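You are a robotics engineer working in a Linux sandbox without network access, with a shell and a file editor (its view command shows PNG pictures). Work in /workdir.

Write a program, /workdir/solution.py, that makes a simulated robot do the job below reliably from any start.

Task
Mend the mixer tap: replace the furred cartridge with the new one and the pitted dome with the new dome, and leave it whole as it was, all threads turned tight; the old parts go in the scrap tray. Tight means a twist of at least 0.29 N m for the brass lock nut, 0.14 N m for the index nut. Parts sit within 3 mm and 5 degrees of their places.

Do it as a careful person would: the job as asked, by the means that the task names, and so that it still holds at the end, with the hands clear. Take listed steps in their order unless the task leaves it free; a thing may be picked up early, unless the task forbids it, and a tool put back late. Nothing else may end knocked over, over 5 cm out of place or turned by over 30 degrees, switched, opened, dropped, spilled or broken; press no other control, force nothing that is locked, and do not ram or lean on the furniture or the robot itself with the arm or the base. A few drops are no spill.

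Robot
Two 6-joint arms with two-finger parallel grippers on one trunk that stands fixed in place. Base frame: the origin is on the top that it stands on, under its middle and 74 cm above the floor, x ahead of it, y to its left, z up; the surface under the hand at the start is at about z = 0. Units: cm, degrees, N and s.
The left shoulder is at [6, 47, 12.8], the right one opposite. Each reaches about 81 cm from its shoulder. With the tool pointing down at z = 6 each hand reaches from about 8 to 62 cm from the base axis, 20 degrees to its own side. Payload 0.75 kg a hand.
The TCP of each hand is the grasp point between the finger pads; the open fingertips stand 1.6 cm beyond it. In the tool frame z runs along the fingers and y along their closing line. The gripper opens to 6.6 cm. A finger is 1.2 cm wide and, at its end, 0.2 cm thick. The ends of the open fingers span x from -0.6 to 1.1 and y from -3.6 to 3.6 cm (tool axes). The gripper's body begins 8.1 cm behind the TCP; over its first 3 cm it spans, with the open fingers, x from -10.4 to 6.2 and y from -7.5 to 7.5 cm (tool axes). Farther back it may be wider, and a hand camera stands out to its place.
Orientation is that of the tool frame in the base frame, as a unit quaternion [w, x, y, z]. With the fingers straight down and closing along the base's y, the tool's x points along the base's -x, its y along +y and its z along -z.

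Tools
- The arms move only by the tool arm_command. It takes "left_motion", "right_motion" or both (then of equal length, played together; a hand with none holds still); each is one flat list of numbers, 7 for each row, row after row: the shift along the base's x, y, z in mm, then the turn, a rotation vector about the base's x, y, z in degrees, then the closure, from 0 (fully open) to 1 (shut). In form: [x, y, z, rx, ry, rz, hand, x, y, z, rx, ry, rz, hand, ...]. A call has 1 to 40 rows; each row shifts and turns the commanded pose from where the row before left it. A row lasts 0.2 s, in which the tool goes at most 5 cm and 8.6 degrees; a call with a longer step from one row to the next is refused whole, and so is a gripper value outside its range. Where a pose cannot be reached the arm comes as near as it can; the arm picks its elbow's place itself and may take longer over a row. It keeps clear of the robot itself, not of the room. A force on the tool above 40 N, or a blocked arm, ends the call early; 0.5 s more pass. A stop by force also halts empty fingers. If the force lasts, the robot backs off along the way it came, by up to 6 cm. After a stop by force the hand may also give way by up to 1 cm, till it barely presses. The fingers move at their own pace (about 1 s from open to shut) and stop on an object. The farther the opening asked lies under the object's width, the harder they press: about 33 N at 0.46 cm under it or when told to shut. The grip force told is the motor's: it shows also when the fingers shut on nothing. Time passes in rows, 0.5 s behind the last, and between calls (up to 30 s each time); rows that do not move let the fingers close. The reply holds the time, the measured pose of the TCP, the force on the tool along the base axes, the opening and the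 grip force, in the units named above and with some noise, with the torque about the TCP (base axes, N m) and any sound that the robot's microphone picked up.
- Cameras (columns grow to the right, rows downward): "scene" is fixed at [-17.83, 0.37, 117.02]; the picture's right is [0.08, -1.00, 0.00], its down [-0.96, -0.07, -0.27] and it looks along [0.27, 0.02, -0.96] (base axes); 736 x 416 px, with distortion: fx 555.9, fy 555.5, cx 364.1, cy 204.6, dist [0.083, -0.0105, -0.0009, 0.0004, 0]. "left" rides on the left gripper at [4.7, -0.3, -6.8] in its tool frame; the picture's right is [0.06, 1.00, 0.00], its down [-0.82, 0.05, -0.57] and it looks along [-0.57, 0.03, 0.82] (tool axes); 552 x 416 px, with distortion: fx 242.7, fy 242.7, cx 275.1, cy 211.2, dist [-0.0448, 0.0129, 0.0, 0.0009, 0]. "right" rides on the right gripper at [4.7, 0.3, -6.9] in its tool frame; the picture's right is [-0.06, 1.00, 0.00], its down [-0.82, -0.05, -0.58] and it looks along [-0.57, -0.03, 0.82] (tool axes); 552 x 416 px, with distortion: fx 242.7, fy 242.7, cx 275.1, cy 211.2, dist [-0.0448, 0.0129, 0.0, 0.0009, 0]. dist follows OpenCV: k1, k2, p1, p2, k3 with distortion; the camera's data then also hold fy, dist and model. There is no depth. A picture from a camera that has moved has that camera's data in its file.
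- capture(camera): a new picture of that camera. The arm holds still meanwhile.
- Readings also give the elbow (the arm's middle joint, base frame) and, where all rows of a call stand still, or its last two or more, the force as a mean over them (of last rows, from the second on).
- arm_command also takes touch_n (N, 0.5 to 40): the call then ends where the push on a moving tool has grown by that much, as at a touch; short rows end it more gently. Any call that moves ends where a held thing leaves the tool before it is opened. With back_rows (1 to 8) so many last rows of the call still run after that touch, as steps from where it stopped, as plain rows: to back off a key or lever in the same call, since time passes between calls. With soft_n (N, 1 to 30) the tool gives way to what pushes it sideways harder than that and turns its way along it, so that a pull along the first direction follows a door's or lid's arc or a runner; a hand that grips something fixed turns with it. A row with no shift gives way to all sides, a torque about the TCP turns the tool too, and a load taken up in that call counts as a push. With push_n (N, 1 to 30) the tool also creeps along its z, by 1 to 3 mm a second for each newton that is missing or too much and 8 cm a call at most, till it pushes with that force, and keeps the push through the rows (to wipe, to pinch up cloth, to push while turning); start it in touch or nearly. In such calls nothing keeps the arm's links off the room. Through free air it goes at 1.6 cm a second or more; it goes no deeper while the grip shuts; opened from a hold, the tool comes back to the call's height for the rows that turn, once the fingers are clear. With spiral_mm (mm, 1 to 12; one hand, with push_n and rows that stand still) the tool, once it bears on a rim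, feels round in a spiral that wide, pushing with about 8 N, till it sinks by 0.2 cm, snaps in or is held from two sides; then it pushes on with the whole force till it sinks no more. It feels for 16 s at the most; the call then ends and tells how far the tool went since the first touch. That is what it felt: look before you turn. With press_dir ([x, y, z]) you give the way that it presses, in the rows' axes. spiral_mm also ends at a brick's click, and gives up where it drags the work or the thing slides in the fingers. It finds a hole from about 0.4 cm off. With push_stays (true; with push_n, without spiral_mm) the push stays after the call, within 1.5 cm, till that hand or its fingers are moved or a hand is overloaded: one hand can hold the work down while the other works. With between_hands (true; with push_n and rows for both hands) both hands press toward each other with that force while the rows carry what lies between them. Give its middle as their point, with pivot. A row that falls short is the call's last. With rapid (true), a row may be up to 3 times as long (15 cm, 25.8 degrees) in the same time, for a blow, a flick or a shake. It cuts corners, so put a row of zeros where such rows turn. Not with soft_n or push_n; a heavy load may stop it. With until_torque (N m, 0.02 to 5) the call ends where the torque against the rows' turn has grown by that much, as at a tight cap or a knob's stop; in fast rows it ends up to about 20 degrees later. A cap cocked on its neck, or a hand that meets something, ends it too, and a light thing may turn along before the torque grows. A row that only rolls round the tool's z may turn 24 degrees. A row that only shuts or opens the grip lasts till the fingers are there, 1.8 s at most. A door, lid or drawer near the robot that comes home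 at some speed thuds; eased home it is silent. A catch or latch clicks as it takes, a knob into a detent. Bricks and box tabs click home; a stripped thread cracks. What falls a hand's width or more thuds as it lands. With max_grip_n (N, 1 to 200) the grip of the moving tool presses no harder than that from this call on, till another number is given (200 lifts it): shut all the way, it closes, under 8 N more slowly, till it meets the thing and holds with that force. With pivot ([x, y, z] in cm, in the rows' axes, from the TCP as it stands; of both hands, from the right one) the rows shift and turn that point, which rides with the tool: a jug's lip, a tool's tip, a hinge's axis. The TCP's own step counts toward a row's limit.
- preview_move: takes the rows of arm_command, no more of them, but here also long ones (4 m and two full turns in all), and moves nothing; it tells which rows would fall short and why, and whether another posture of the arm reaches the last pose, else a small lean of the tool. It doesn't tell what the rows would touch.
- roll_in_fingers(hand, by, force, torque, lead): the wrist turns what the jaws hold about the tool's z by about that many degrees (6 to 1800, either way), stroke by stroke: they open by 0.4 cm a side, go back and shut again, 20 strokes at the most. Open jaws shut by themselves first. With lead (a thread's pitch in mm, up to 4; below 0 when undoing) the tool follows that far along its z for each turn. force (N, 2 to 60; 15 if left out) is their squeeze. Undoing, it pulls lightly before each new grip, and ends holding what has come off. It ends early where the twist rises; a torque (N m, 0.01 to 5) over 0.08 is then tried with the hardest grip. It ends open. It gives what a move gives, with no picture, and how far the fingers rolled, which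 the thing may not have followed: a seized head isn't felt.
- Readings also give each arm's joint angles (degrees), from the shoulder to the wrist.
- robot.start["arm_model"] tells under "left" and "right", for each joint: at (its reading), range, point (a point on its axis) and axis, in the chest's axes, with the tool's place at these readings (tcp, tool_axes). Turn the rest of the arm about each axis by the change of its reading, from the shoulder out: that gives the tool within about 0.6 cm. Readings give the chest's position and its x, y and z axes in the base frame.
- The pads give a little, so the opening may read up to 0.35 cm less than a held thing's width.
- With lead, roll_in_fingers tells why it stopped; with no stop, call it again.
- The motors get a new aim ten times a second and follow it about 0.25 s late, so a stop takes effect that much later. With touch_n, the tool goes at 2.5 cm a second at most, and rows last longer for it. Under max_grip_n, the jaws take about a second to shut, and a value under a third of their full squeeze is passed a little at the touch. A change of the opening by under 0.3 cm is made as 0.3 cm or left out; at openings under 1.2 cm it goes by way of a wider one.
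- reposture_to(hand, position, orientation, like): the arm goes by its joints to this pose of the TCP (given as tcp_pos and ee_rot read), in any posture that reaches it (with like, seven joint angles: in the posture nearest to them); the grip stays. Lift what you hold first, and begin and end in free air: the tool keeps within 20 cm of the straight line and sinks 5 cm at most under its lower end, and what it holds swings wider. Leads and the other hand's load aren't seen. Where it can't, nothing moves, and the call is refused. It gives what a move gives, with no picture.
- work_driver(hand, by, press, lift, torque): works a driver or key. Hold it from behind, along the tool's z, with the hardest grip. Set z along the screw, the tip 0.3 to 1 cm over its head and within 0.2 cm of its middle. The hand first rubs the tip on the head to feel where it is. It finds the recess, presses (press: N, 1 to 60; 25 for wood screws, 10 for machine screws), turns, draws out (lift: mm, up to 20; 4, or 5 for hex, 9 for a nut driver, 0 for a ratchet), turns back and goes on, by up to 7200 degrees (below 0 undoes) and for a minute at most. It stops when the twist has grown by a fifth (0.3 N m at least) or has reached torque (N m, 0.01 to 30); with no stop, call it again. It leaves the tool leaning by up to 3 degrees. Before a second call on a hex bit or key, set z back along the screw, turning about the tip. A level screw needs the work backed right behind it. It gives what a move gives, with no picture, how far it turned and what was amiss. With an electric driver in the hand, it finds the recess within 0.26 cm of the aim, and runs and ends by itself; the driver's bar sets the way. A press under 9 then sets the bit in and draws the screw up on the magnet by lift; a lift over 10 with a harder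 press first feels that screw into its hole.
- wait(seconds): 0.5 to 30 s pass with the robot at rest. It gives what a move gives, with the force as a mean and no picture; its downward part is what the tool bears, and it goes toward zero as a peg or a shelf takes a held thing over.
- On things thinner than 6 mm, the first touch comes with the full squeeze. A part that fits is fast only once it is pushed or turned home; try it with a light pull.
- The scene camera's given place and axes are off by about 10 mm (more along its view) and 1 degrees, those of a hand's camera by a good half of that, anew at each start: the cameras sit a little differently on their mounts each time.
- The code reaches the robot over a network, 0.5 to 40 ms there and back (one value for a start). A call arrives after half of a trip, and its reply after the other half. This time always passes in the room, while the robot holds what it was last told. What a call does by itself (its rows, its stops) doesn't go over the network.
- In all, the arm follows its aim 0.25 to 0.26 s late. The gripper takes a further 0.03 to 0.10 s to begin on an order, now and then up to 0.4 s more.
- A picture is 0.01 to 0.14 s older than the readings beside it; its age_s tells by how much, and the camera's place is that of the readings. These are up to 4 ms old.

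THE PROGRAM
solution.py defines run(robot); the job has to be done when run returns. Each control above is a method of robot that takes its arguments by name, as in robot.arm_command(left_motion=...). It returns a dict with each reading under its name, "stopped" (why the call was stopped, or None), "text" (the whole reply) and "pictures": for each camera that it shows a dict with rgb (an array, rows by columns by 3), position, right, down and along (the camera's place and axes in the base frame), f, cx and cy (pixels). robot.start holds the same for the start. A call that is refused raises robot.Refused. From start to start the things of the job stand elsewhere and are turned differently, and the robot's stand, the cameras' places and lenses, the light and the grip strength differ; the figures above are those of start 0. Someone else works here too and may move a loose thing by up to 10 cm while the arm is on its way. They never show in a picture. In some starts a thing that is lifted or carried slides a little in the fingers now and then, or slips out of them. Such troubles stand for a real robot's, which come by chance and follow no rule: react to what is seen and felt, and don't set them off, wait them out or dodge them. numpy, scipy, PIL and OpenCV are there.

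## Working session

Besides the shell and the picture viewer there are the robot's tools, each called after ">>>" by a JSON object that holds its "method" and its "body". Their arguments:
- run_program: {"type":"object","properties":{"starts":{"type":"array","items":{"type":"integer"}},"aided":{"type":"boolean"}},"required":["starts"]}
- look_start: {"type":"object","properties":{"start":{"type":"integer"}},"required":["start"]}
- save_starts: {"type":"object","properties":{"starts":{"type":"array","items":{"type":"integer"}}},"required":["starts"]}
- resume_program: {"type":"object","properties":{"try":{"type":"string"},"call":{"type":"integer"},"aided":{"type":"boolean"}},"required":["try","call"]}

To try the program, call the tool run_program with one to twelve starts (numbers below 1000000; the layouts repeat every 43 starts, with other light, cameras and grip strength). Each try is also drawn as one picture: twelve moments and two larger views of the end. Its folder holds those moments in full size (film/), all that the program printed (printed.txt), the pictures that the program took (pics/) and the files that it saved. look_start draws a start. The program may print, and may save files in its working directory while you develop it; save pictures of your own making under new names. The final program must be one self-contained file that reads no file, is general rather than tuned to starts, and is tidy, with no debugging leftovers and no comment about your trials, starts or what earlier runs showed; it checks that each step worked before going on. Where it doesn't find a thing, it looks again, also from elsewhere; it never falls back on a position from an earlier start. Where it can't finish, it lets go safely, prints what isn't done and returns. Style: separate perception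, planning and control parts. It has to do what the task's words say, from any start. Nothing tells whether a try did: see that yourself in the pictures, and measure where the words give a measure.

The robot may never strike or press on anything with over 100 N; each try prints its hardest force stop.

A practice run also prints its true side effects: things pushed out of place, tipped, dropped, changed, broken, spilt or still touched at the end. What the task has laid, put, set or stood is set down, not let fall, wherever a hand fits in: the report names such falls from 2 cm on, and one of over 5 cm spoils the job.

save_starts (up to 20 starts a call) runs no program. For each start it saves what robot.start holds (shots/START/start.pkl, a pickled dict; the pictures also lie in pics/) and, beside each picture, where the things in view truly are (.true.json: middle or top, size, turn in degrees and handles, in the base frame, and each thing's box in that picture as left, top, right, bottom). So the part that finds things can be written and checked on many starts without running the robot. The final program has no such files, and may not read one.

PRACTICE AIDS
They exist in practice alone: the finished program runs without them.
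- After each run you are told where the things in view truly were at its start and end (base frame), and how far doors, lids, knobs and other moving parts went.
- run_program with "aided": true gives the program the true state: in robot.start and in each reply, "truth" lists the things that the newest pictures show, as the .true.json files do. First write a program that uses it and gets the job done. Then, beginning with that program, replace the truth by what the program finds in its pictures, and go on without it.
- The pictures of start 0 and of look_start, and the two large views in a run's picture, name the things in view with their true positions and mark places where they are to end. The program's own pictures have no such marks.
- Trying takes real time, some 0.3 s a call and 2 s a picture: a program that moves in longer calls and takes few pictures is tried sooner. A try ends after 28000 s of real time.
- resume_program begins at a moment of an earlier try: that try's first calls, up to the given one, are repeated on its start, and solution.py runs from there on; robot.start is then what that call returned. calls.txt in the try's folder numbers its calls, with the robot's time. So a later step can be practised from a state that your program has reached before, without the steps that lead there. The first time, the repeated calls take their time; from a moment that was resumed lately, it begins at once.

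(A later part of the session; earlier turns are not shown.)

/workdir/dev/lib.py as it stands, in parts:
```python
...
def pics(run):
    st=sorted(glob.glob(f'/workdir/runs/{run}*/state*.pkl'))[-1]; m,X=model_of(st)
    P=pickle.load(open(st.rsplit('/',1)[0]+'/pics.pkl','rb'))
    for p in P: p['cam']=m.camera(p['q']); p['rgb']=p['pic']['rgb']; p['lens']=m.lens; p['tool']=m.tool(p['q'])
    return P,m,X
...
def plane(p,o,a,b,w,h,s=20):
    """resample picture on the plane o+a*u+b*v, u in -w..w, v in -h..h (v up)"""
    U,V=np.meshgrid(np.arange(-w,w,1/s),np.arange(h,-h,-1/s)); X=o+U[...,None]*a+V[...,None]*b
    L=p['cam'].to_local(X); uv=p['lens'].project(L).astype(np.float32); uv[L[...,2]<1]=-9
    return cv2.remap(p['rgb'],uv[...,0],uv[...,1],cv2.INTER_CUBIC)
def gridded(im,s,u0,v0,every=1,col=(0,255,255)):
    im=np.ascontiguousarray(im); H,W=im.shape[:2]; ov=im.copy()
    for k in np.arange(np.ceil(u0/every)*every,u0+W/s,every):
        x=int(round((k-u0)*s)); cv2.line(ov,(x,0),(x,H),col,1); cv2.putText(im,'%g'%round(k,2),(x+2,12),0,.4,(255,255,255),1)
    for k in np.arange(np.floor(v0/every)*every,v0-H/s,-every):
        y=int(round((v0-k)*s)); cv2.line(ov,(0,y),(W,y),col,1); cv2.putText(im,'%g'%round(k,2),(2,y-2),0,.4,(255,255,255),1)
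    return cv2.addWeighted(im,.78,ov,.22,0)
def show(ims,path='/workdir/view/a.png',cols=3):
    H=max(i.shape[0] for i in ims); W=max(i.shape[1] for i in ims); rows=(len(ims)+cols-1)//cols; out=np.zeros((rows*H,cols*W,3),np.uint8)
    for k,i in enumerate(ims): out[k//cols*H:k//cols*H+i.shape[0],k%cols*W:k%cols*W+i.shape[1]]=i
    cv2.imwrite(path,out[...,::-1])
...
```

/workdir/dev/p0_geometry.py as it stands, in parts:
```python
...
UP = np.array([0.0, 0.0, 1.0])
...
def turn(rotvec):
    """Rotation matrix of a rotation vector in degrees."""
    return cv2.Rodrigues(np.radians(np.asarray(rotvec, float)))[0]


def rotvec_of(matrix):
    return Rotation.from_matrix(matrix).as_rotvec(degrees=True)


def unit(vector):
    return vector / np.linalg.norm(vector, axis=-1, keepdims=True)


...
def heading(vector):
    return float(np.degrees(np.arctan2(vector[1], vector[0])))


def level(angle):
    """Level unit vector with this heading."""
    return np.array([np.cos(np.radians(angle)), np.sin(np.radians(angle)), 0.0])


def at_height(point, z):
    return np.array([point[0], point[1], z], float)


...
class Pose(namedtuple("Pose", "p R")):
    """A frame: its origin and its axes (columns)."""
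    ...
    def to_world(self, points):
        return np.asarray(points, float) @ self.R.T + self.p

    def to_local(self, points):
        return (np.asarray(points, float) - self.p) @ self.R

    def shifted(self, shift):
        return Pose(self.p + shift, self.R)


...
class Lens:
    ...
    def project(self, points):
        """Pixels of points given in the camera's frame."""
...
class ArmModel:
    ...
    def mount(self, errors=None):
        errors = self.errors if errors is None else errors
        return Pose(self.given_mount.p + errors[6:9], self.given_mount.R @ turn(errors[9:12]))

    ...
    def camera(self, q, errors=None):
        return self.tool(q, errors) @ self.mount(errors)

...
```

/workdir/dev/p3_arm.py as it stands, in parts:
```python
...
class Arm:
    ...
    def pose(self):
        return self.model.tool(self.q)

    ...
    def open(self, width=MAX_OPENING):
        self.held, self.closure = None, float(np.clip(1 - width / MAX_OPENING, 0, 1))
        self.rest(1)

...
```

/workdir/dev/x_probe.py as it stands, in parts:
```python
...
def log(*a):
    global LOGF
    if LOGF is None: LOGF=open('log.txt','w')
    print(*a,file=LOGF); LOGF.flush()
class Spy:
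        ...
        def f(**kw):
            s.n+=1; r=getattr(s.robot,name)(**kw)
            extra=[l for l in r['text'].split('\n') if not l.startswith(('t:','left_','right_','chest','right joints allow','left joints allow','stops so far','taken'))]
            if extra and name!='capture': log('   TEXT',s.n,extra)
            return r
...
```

View /workdir/view/a.png

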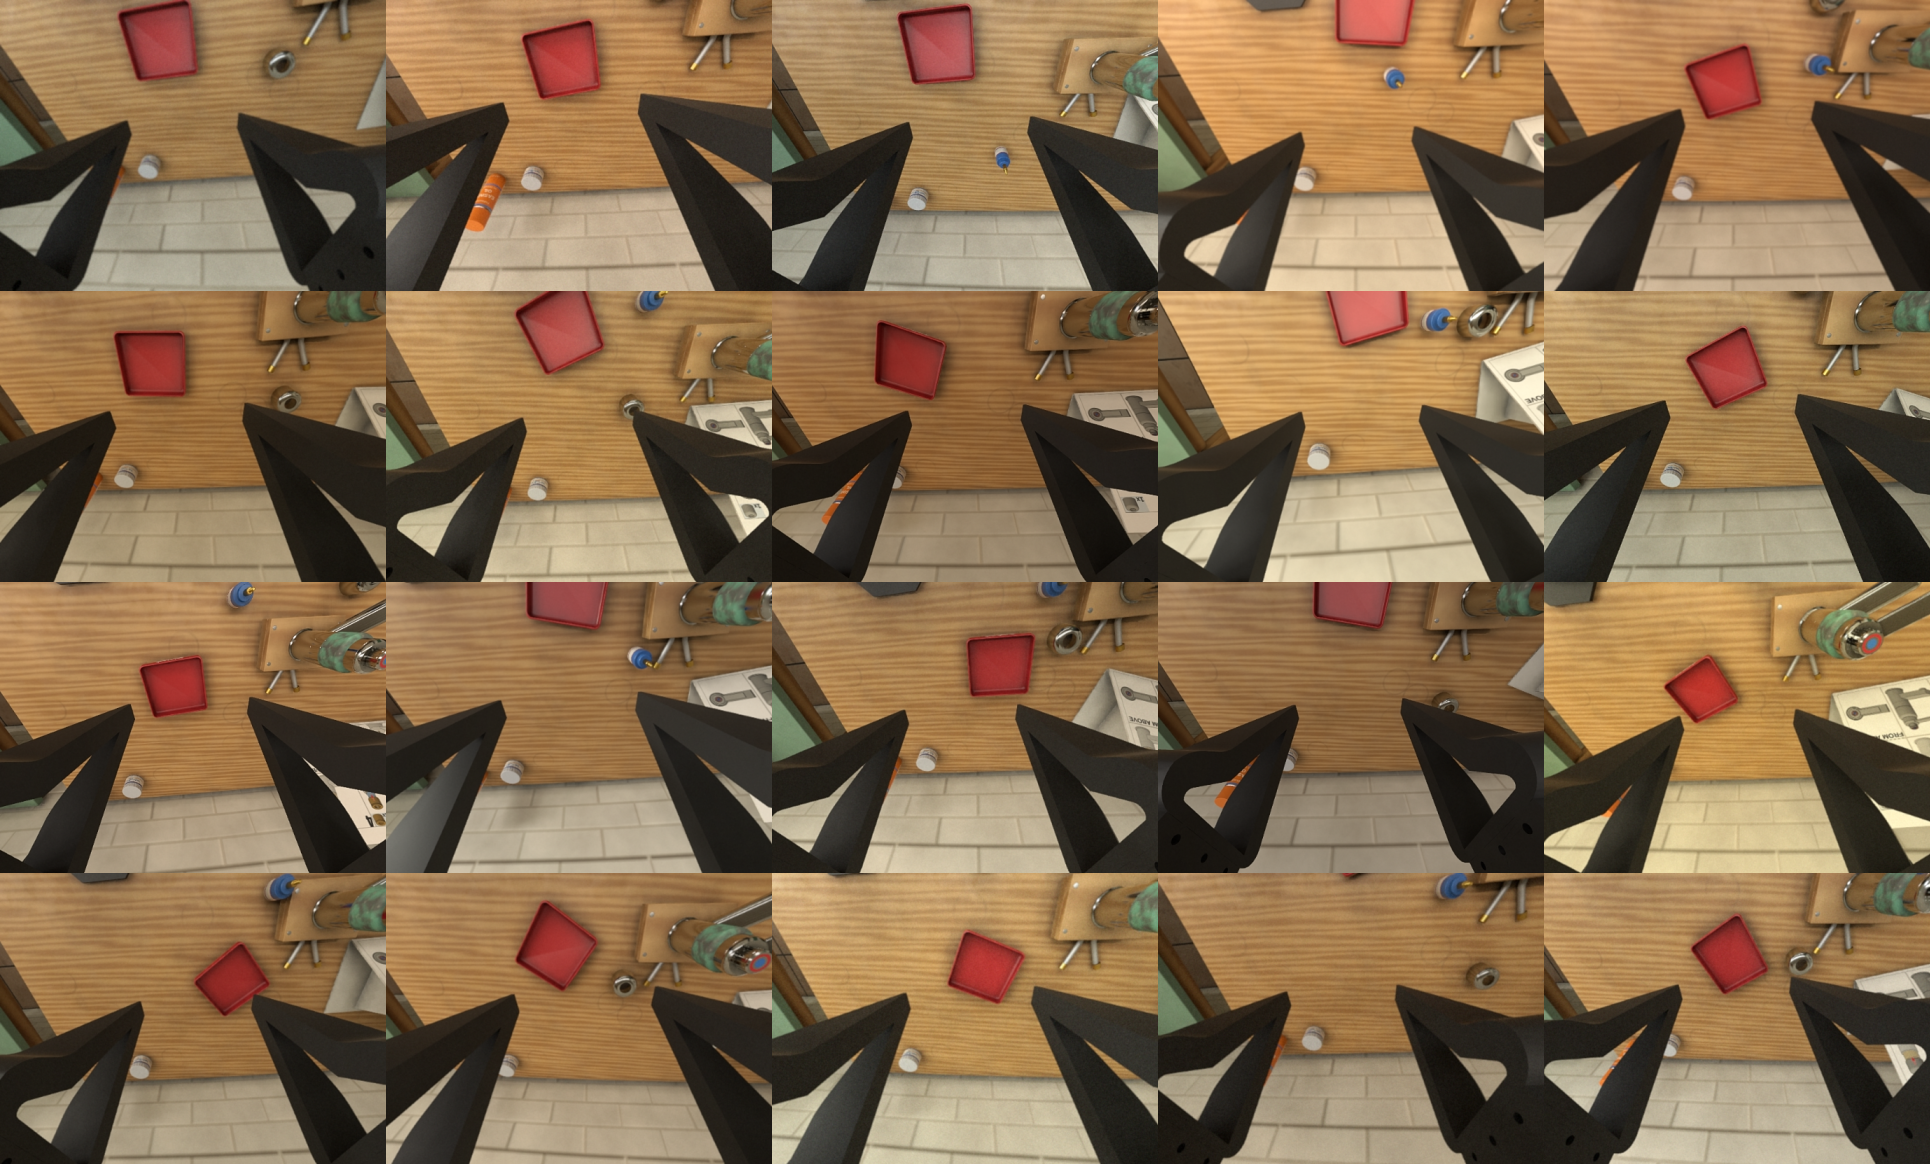

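```bash
cd /workdir/dev; cat > p1_see.py <<'E'


# ======================================================================================
# Perception
# ======================================================================================


def ramp(values, low, high):
    return np.clip((values - low) / (high - low), 0.0, 1.0)


def sample(image, pixels):
    """The image at these pixels, interpolated; 0 outside it."""
    flat = np.asarray(pixels, np.float32).reshape(-1, 2)
    width = 1024
    padded = np.resize(flat, (-(-max(len(flat), 1) // width) * width, 2)).reshape(-1, width, 2)
    values = cv2.remap(image, padded, None, cv2.INTER_LINEAR, borderMode=cv2.BORDER_CONSTANT, borderValue=0)
    return values.reshape(-1, *image.shape[2:])[:len(flat)].reshape(*np.shape(pixels)[:-1], *image.shape[2:])


def square_grid(reach, step):
    side = np.arange(-int(reach / step), int(reach / step) + 1) * step
    return np.stack(np.meshgrid(side, side), -1)


class View:
    """A picture with its camera: colours relative to the wooden top, and the run of its edges."""

    def __init__(self, rgb, lens, camera, covered=()):
        self.lens, self.camera = lens, camera
        self.rgb = cv2.GaussianBlur(rgb.astype(np.float32), (0, 0), 0.7)
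        mask = np.ones(rgb.shape[:2], np.uint8)
        for polygon in covered:
            cv2.fillPoly(mask, [np.round(polygon).astype(np.int32)], 0)
        self.open = cv2.erode(mask, np.ones((7, 7), np.uint8), borderValue=0).astype(np.float32)
        tone = np.log(self.rgb + 8)
        self.paints = self._paints(tone)
        dx, dy = (cv2.Sobel(tone, cv2.CV_32F, *order, scale=1 / 8) for order in ((1, 0), (0, 1)))
        run = np.stack([(dx * dx - dy * dy).mean(2), (2 * dx * dy).mean(2), (dx * dx + dy * dy).mean(2)], -1)
        run = cv2.GaussianBlur(run, (0, 0), 0.7)
        self.grain = run[..., :2] / (run[..., 2:] + 0.05 ** 2) * self.open[..., None]

    def _paints(self, tone):
        blue, green = tone[..., 2] - tone[..., 0], tone[..., 1] - tone[..., 0]
        wood = (blue > -1.1) & (blue < -0.45) & (np.abs(green - 0.38 * blue) < 0.1) & (self.open > 0)
        wood_blue, wood_green = (np.median(blue[wood]), np.median(green[wood])) if wood.sum() > 500 else (-0.73, -0.28)
        self.blueness = cool = blue - wood_blue
        tint = green - wood_green - 0.42 * cool
        paints = {
            "wood": ramp(np.abs(cool), 0.33, 0.23) * ramp(np.abs(tint), 0.10, 0.05),
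            "grey": ramp(cool, 0.18, 0.33) * ramp(cool, 1.05, 0.85) * ramp(np.abs(tint), 0.16, 0.10),
            "blue": ramp(cool, 0.8, 1.05) * ramp(tint, -0.25, -0.12),
            "red": ramp(tint, -0.12, -0.25),
            "green": ramp(tint, 0.04, 0.11) * ramp(cool, 0.12, 0.3) * ramp(cool, 1.1, 0.9),
            "brass": ramp(tint, 0.05, 0.12) * ramp(cool, 0.2, 0.0),
        }
        return {name: (paint * self.open).astype(np.float32) for name, paint in paints.items()}

    def pixels(self, points):
        local = self.camera.to_local(points)
        return np.where(local[..., 2:] > 1.0, self.lens.project(local), -1e4)

    def on_level(self, pixels, z):
        """Where the rays through these pixels meet the level z."""
        rays = self.lens.rays(pixels) @ self.camera.R.T
        return self.camera.p + rays * ((z - self.camera.p[2]) / np.minimum(rays[:, 2], -1e-3))[:, None]

    def shows(self, paint, points):
        return sample(self.paints[paint], self.pixels(points))

    def sees(self, points):
        return sample(self.open, self.pixels(points))

    def edges_near(self, pixels, normals, reach):
        """The strongest edge across each normal: its place, and whether there is one."""
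        steps = np.arange(-reach - 0.75, reach + 0.76, 0.25)
        colours = sample(self.rgb, pixels[:, None] + normals[:, None] * steps[:, None])
        contrast = np.linalg.norm(colours[:, 6:] - colours[:, :-6], axis=2)
        contrast = cv2.GaussianBlur(contrast, (5, 1), 0)
        best = contrast.argmax(1)
        found = (best > 0) & (best < contrast.shape[1] - 1) & (contrast.max(1) > 9) & (sample(self.open, pixels) > 0.9)
        return pixels + normals * steps[3:-3][best][:, None], found


class Shape:
    """A turned part standing on z = 0. A row of its profile, from the foot to the top's middle,
    is (radius, height, whether a rim shows there, the paint up to the next row)."""

    SPACING = 0.2

    def __init__(self, profile, bars=()):
        self.profile = profile
        self.radii, self.heights = np.array([row[:2] for row in profile], float).T
        self.radius, self.height = self.radii.max(), self.heights.max()
        self.bars = [np.array(bar, float) for bar in bars]
        rims = [self._ring(r, z, self.SPACING) for r, z, rim, _ in profile if rim]
        self.rims = np.vstack(rims)
        self.bands, patches = [], {}
        for (r0, z0, _, paint), (r1, z1, _, _) in zip(profile, profile[1:]):
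            length = np.hypot(r1 - r0, z1 - z0)
            for spacing, target in ((self.SPACING, "band"), (0.3 * self.radius, "patch")):
                count = int(length / spacing) + 1
                for share in (np.arange(count) + 0.5) / count:
                    r, z = r0 + (r1 - r0) * share, z0 + (z1 - z0) * share
                    if target == "band" and z1 > z0 and (count > 1 or length > 0.5 * spacing):
                        self.bands.append((r, z, (r0 - r1) / (z1 - z0)))
                    elif target == "patch" and paint:
                        patches.setdefault(paint, []).append(self._ring(r, z, spacing))
        self.bands = np.array(self.bands)
        self.patches = {paint: np.vstack(rings) for paint, rings in patches.items()}

    @staticmethod
    def _ring(radius, z, spacing):
        count = max(8, int(2 * np.pi * radius / spacing))
        angles = 2 * np.pi * (np.arange(count) + 0.5) / count
        return np.c_[radius * np.cos(angles), radius * np.sin(angles), np.full(count, z)]

    def in_sight(self, points, eye):
        """Which of these points of the part it doesn't hide itself."""
        way = points[:, None] + unit(eye - points)[:, None] * np.geomspace(0.1, 8, 14)[:, None]
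        outer = np.interp(way[..., 2], self.heights + np.arange(len(self.heights)) * 1e-6, self.radii, 0, 0)
        return ~(np.linalg.norm(way[..., :2], axis=2) < outer - 0.03).any(1)

    def outline(self, eye):
        """Points of the edges that show from `eye`, and the edges' directions there."""
        points, runs = [self.rims], [np.cross(UP, self.rims)]
        r, z, slope = self.bands.T
        cosine = (r + slope * (z - eye[2])) / max(np.linalg.norm(eye[:2]), 1e-3)
        grazed = np.abs(cosine) < 1
        for side in (1, -1):
            angle = np.arctan2(eye[1], eye[0]) + side * np.arccos(cosine[grazed])
            outward = np.c_[np.cos(angle), np.sin(angle)]
            points.append(np.c_[outward * r[grazed, None], z[grazed]])
            runs.append(np.cross(np.c_[outward, slope[grazed]], points[-1] - eye))
        for first, last in self.bars:
            count = int(np.linalg.norm(last - first) / self.SPACING)
            points.append(np.linspace(first, last, count))
            runs.append(np.tile(last - first, (count, 1)))
        points, runs = np.vstack(points), unit(np.vstack(runs))
        shown = self.in_sight(points, eye)
        return points[shown], runs[shown]


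def arc(radius, height, rounding, paint, steps=4):
    """Profile rows of a rounded shoulder, without its two ends."""
    angles = np.linspace(0, np.pi / 2, steps + 2)[1:-1]
    return [(radius - rounding[0] * (1 - np.cos(a)), height - rounding[1] * (1 - np.sin(a)), False, paint) for a in angles]


Sighting = namedtuple("Sighting", "pose score")


def drawn(view, shape, pose):
    """The part's outline at `pose`: points in its own frame, their pixels and the normals there."""
    points, runs = shape.outline(pose.to_local(view.camera.p))
    pixels = view.pixels(pose.to_world(points))
    along = view.pixels(pose.to_world(points + 0.01 * runs)) - pixels
    along /= np.linalg.norm(along, axis=1, keepdims=True) + 1e-9
    return points, pixels, np.c_[along[:, 1], -along[:, 0]]


def edge_match(view, pixels, normals):
    """How well the picture's edges run along an outline; leading axes of `pixels` are hypotheses."""
    doubled = np.c_[normals[:, 0] ** 2 - normals[:, 1] ** 2, 2 * normals[:, 0] * normals[:, 1]]
    seen = np.maximum(sample(view.open, pixels).sum(-1), 0.6 * len(normals))
    return (sample(view.grain, pixels) * doubled).sum((-1, -2)) / seen


def paint_match(view, shape, pose, shifts=np.zeros(3)):
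    """The share of the part's colours that the picture shows, with the part shifted from `pose`."""
    shares = []
    for paint, points in shape.patches.items():
        points = points[shape.in_sight(points, pose.to_local(view.camera.p))]
        if len(points):
            pixels = view.pixels(pose.to_world(points) + np.asarray(shifts)[..., None, :])
            seen = np.maximum(sample(view.open, pixels).sum(-1), 0.6 * len(points))
            shares.append(sample(view.paints[paint], pixels).sum(-1) / seen)
    return np.mean(shares, 0) if shares else np.zeros(np.shape(shifts)[:-1])


def align(view, shape, pose, reach, depth):
    """Shift the part across the line of sight, and by up to `depth` along it, to the best match."""
    _, pixels, normals = drawn(view, shape, pose)
    middle = view.camera.to_local(pose.to_world(UP * shape.height))
    centre = view.lens.project(middle)
    distance = np.linalg.norm(middle)
    reach *= view.lens.f / max(middle[2], 3.0)
    shifts = square_grid(reach + 1.5, max(1.2, reach / 12)).reshape(-1, 2)
    best = (-1.0, 1.0, np.zeros(2))
    for scale in 1 + 0.035 * np.arange(-int(depth / distance / 0.035), int(depth / distance / 0.035) + 1):
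        scores = edge_match(view, centre + (pixels - centre) / scale + shifts[:, None], normals)
        if scores.max() > best[0]:
            best = (scores.max(), scale, shifts[scores.argmax()])
    moved = unit(view.lens.rays(centre + best[2])[0]) * distance * best[1]
    return pose.shifted(view.camera.R @ (moved - middle))


def refine(views, shape, pose, spread, prior=None):
    """Fit the outline to the edges. `spread`: how far the part's place and turn may lie from `prior`."""
    prior = prior or pose
    spread = np.maximum(np.asarray(spread, float), 1e-3)
    top = UP * shape.height

    def moved(x):
        rotation = turn(x[3:]) @ pose.R
        return Pose(pose.to_world(top) + x[:3] - rotation @ top, rotation)

    def misfit(x):
        now = moved(x)
        gaps = [((view.pixels(now.to_world(points)) - edges) * normals).sum(1) for view, points, edges, normals in pairs]
        stray = np.r_[now.to_world(top) - prior.to_world(top), rotvec_of(now.R @ prior.R.T)] / spread
        return np.concatenate([np.sign(gap) * np.sqrt(np.log1p((gap / 0.7) ** 2)) * 0.7 for gap in gaps] + [stray])

    x = np.zeros(6)
    for reach in (3.0, 2.0, 1.5):
        pairs = []
        for view in views:
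            points, pixels, normals = drawn(view, shape, moved(x))
            edges, found = view.edges_near(pixels, normals, reach)
            pairs.append((view, points[found], edges[found], normals[found]))
        x = least_squares(misfit, x, x_scale=np.minimum(spread, [0.3] * 3 + [3] * 3), diff_step=None, max_nfev=12).x
    return moved(x)


def judge(view, shape, pose):
    """From 0 to 1: how well both the outline and the colours of the part show at `pose`."""
    _, pixels, normals = drawn(view, shape, pose)
    return float(max(edge_match(view, pixels, normals), 0.0) * ramp(paint_match(view, shape, pose), 0.1, 0.55))


def finger_shadows(lens, mount, opening):
    """The two parts of a hand camera's picture that the fingers cover."""
    shadows = []
    for side in (1, -1):
        corners = np.array([[-2.7, 0.6, -5.4], [-0.1, 0, 1.6], [0.9, 0, 1.6], [0.9, 0.2, 1.55], [1.85, 2.3, -3.2]])
        pixels = lens.project(mount.to_local((corners + [0, opening / 2, 0]) * [1, side, 1]))
        heel = pixels[1] + unit(pixels[0] - pixels[1]) * 900
        shadows.append(np.vstack([heel, pixels[1:], pixels[-1] + [side * 25, -22], pixels[-1] + [side * 900, -60],
                                  pixels[-1] + [side * 900, 900]]))
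    return shadows
E
cat > p1_shapes.py <<'E'


def cartridge_shape(lower, upper):
    return Shape([(1.75, 0, True, lower), (1.75, 3.6, True, upper), (1.68, 5.2, True, upper), (1.2, 5.2, False, upper),
                  (1.2, 6.4, True, upper), (0.47, 6.4, False, "brass"), (0.47, 8.4, True, None),
                  (0.22, 8.4, False, None), (0.22, 10.0, False, None)])


def dome_shape(side, top):
    return Shape([(2.75, 0, True, side), (2.75, 3.2, False, side), *arc(2.75, 4.4, (1.2, 1.2), top),
                  (1.55, 4.4, False, top), (1.3, 4.4, True, None)])


SHAPES = dict(
    index=Shape([(1.2, 0, True, None), (1.2, 1.3, False, None), *arc(1.2, 1.6, (0.3, 0.3), None, 2), (0.9, 1.6, True, "red"),
                 (0.65, 1.6, True, None), (0.48, 1.6, True, "blue"), (0, 1.6, False, None)]),
    lever=Shape([(2.2, 0, True, None), (2.2, 2.0, False, None), *arc(2.2, 2.4, (0.35, 0.4), None, 2), (1.85, 2.4, True, "grey"),
                 (0.3, 2.4, True, None)], bars=[[(2.5, s * .9, 2.2), (9, s * .9, 3.3)] for s in (1, -1)]),
    nut=Shape([(2.37, 0, True, None), (2.37, 3.1, False, None), (2.2, 3.3, False, "brass"), (1.3, 3.3, True, None)]),
    dome=dome_shape(None, "grey"), olddome=dome_shape("green", "green"),
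    cart=cartridge_shape(None, "blue"), oldcart=cartridge_shape(None, None))
E
cat > see.py <<'E'
from lib import *
exec(open('/workdir/dev/p1_see.py').read()); exec(open('/workdir/dev/p1_shapes.py').read())
NAMES=dict(index='index nut',lever='tap lever',nut='lock nut',dome='new dome',olddome='pitted dome',cart='new cartridge',oldcart='furred cartridge')
def view_of(p,m): return View(p['rgb'],m.lens,p['cam'],finger_shadows(m.lens,m.mount(),p['w']))
def overlay(v,shape,pose,size=420,col=(0,255,255)):
    _,px,n=drawn(v,shape,pose); lo,hi=px.min(0),px.max(0); c=(lo+hi)/2; s=size/((hi-lo).max()*1.25+6)
    M=np.array([[s,0,size/2-s*c[0]],[0,s,size/2-s*c[1]]]); im=cv2.warpAffine(np.clip(v.rgb*(.6+.4*v.open[...,None])*1.15,0,255).astype(np.uint8),M,(size,size),flags=cv2.INTER_CUBIC)
    for q in px@M[:,:2].T+M[:,2]: cv2.circle(im,(int(q[0]*8),int(q[1]*8)),9,col,-1,cv2.LINE_AA,3)
    return im
def true_pose(p,X,key):
    for t in p['truth'] or []:
        if NAMES[key] in t['name']:
            s=np.array([6,-47,0.]); a=heading(X['tap']-s)-heading(np.array([19,-5,0])-s); c=np.array([*t['centre'][:2],t['foot_top_z'][0]],float); yaw=t['yaw']+270
            if key=='lever': c-=level(yaw)*3.45
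            return Pose(turn(UP*a)@(c-s)+s,turn(UP*(yaw+a)))
E
python3 - <<'E'
from see import *
import time
sel=[('024',1,'index'),('024',4,'index'),('010',4,'index'),('022',8,'lever'),('022',11,'lever'),('011',6,'lever'),('022',0,'dome'),('022',3,'dome'),('018',5,'dome'),('019',6,'nut'),('019',9,'nut'),('018',2,'cart'),('018',5,'cart'),('017',5,'oldcart'),('012',10,'olddome')]
ims=[]
for r,i,k in sel:
    P,m,X=pics(r); p=P[i]; t=time.time(); v=view_of(p,m); T=true_pose(p,X,k)
    if T is None: print(k,[t['name'] for t in p['truth']]); continue
    t1=time.time(); a=align(v,SHAPES[k],T,.6,.5); t2=time.time(); f=refine([v],SHAPES[k],a,[2,2,.5,0,0,10*(k=='lever')]); print(r,i,k,T.p,a.p-T.p,f.p-T.p,'%.2f'%judge(v,SHAPES[k],f),'%.2f'%paint_match(v,SHAPES[k],f),np.array([t1-t,t2-t1,time.time()-t2]))
    ims.append(overlay(v,SHAPES[k],f,390))
show(ims,cols=5)
E
```

```text
024 1 index [ 28.23 -23.68   0.  ] [-0.15 -0.19 -0.39] [-0.12 -0.17 -0.29] 0.57 0.99 [0.05 0.01 0.05]
024 4 index [ 28.34 -23.39   4.2 ] [-0.02 -0.16  0.02] [-0.08 -0.17 -0.12] 0.66 1.00 [0.04 0.01 0.03]
010 4 index [20.11 -5.36 19.7 ] [-0.14 -0.34  0.3 ] [-0.05 -0.21 -0.  ] 0.67 1.00 [0.03 0.   0.04]
022 8 lever [ 42. -25.   0.] [ 0.03  0.13 -0.38] [ 0.06  0.09 -0.22] 0.58 1.00 [0.03 0.01 0.04]
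022 11 lever [ 42.04 -25.     4.1 ] [ 0.03  0.14 -0.27] [ 0.04  0.06 -0.18] 0.53 1.00 [0.03 0.01 0.03]
011 6 lever [20.14 -5.35 17.3 ] [-0.08  0.02 -0.08] [-0.14 -0.09 -0.08] 0.37 0.90 [0.02 0.   0.03]
022 0 dome [ 34.07 -14.84   0.  ] [-0.   -0.14 -0.05] [-0.03 -0.14 -0.08] 0.46 0.77 [0.03 0.01 0.03]
022 3 dome [ 34.06 -14.94   4.1 ] [-0.06 -0.05 -0.06] [-0.08 -0.04 -0.06] 0.44 0.95 [0.02 0.01 0.03]
018 5 dome [ 34.07 -14.84   0.  ] [-0.  0. -0.] [ 0.39 -0.1  -0.1 ] 0.56 0.78 [0.02 0.   0.04]
019 6 nut [ 14.23 -19.71   0.  ] [-0.1  -0.22 -0.38] [ 0.   -0.25 -0.01] 0.62 1.00 [0.03 0.01 0.03]
019 9 nut [ 14.24 -19.41   4.  ] [-0.   -0.3   0.01] [ 0.01 -0.3   0.08] 0.79 1.00 [0.03 0.01 0.03]
018 2 cart [ 8.41 -9.05  0.  ] [-0.06 -0.23  0.01] [-0.18 -0.28  0.28] 0.27 0.31 [0.02 0.01 0.04]
018 5 cart [ 8.32 -8.65  3.5 ] [ 0.06 -0.24 -0.18] [-0.04 -0.3  -0.12] 0.59 0.60 [0.02 0.02 0.04]
017 5 oldcart [20.12 -5.26 14.9 ] [ 0.02 -0.09 -0.12] [-0.01 -0.2   0.  ] 0.52 0.82 [0.02 0.02 0.04]
012 10 olddome [20.21 -5.36 15.8 ] [-0.04 -0.11 -0.09] [-0.04 -0.16 -0.06] 0.68 0.82 [0.02 0.01 0.04]
```

View /workdir/view/a.png

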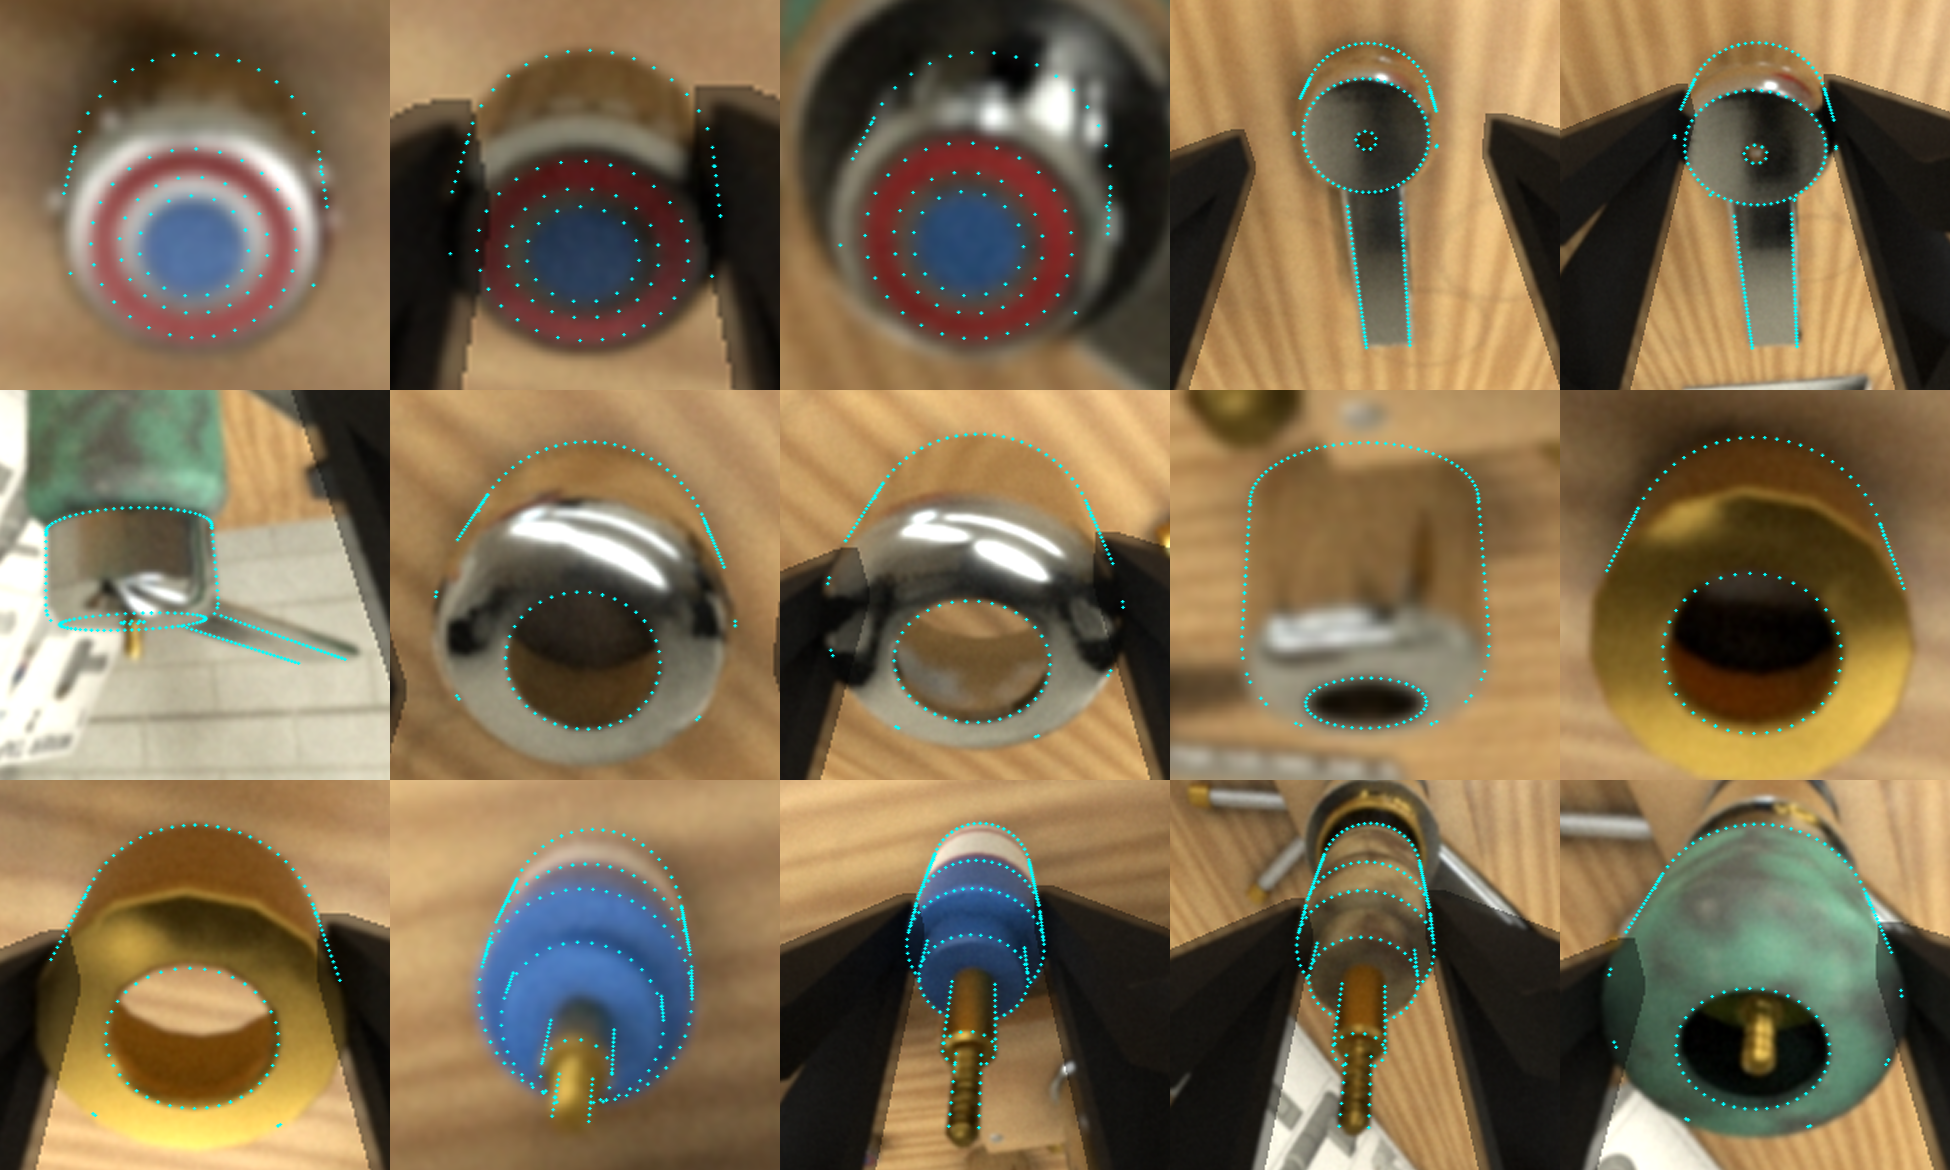

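```bash
cd /workdir/dev; python3 - <<'E'
s=open('p1_see.py').read()
a=s.index('class Shape:'); b=s.index('def arc(')
s=s[:a]+'''class Shape:
    """A turned part standing on z = 0. A row of its profile, from the foot to the top's middle,
    is (radius, height, whether a rim shows there, the paint up to the next row). `bars` are
    further straight edges."""

    SPACING = 0.2

    def __init__(self, profile, bars=()):
        corners = np.array([row[:2] for row in profile], float)
        self.radii, self.heights = corners.T
        self.radius, self.height = self.radii.max(), self.heights.max()
        self.bars = np.array(bars, float)
        steps = np.diff(corners, axis=0)
        normals = np.vstack([[0, -1], unit(steps[:, ::-1] * [1, -1]), [0, 1]])
        self.rings = [(self._ring(r, z, self.SPACING), rim, normals[k:k + 2]) for k, (r, z, rim, _) in enumerate(profile) if r > 0]
        self.walls = np.array([(*point, -step[0] / step[1]) for corner, step in zip(corners, steps) if step[1] > 0.3
                               for point in self._along(corner, step, self.SPACING)])
        patches = {}
        for corner, step, (_, _, _, paint) in zip(corners, steps, profile):
            for r, z in self._along(corner, step, 0.3 * self.radius) if paint else ():
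                patches.setdefault(paint, []).append(self._ring(r, z, 0.3 * self.radius))
        self.patches = {paint: np.vstack(rings) for paint, rings in patches.items()}

    @staticmethod
    def _along(first, step, spacing):
        count = int(np.linalg.norm(step) / spacing) + 1
        return first + step * (np.arange(count)[:, None] + 0.5) / count

    @staticmethod
    def _ring(radius, z, spacing):
        count = max(8, int(2 * np.pi * radius / spacing))
        angles = 2 * np.pi * (np.arange(count) + 0.5) / count
        return np.c_[radius * np.cos(angles), radius * np.sin(angles), np.full(count, z)]

    def in_sight(self, points, eye):
        """Which of these points of the part it doesn't hide itself."""
        way = points[:, None] + unit(eye - points)[:, None] * np.geomspace(0.1, 8, 14)[:, None]
        outer = np.interp(way[..., 2], self.heights + np.arange(len(self.heights)) * 1e-6, self.radii, 0, 0)
        return ~(np.linalg.norm(way[..., :2], axis=2) < outer - 0.03).any(1)

    def outline(self, eye):
        """Points of the edges that show from `eye`, and the edges' directions there."""
        points, runs = [], []
        for ring, rim, normals in self.rings:
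            sight = eye - ring
            facing = np.c_[(sight[:, :2] * unit(ring[:, :2])).sum(1), sight[:, 2]] @ normals.T > 0
            points.append(ring[rim | (facing[:, 0] != facing[:, 1])])
            runs.append(np.cross(UP, points[-1]))
        r, z, slope = self.walls.T
        cosine = (r + slope * (z - eye[2])) / max(np.linalg.norm(eye[:2]), 1e-3)
        grazed = np.abs(cosine) < 1
        for side in (1, -1):
            angle = np.arctan2(eye[1], eye[0]) + side * np.arccos(cosine[grazed])
            outward = np.c_[np.cos(angle), np.sin(angle)]
            points.append(np.c_[outward * r[grazed, None], z[grazed]])
            runs.append(np.cross(np.c_[outward, slope[grazed]], points[-1] - eye))
        for first, last in self.bars:
            points.append(self._along(first, last - first, self.SPACING))
            runs.append(np.tile(last - first, (len(points[-1]), 1)))
        points, runs = np.vstack(points), unit(np.vstack(runs))
        shown = self.in_sight(points, eye)
        return points[shown], runs[shown]


'''+s[b:]
open('p1_see.py','w').write(s)
E
python3 - <<'E'
from see import *
ims=[]
for r,i,k in [('018',1,'cart'),('018',3,'cart'),('018',6,'cart'),('016',12,'oldcart'),('019',5,'cart')]:
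    P,m,X=pics(r); p=P[i]; v=view_of(p,m); T=true_pose(p,X,k); f=refine([v],SHAPES[k],align(v,SHAPES[k],T,.6,.2),[2,2,.2,0,0,0])
    d=unit(at_height(f.p-v.camera.p,0)); a=np.cross(d,UP)
    ims.append(gridded(plane(p,f.p+UP*5,a,UP,3.5,6.5,55),55,-3.5,11.5,.5))
show(ims,cols=5)
E
```

```text
(no output)
```

View /workdir/view/a.png

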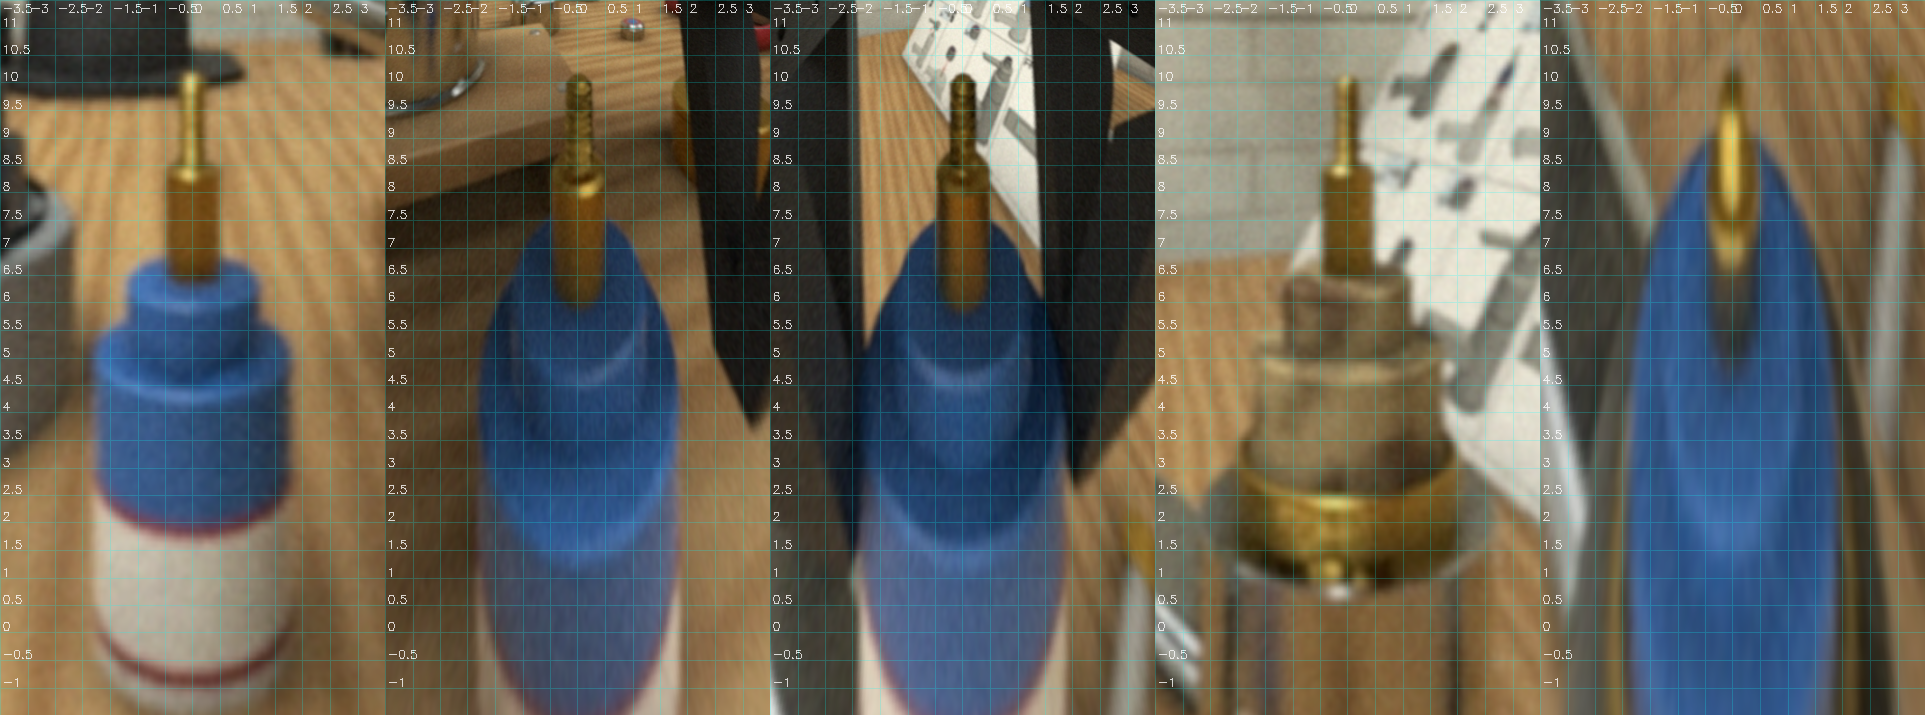

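```bash
cd /workdir/dev; df -h /workdir | tail -1; du -sh ../runs; grep -h "heard" ../runs/*/log.txt | sort | uniq | head -5; python3 - <<'E'
from see import *
P,m,X=pics('018'); ims=[]
s=np.array([6,-47,0.]); a=heading(X['tap']-s)-heading(np.array([19,-5,0])-s); o=turn(UP*a)@(-s)+s; print(o)
P2,_,_=pics('017'); P3,_,_=pics('010')
for p in (P[0],P2[5],P3[6],P3[0]):
    ims.append(gridded(plane(p,o+UP*3.5,level(-90),level(0),9,9,25),25,-9,9,1))
for p in (P[0],P[1],P2[5],P3[0]):
    d=unit(at_height(o-p['cam'].p,0)); ims.append(gridded(plane(p,o+UP*5,np.cross(d,UP),UP,9,9,25),25,-9,14,1))
show(ims,cols=4)
E
```

```text
/dev/vda        252G  2.1G   80G   3% /
462M	../runs
   TEXT 757 ['heard: snap']
   TEXT 762 ['heard: snap']
   TEXT 781 ['heard: pop']
   TEXT ['heard: pop']
[1.25 0.14 0.  ]
```

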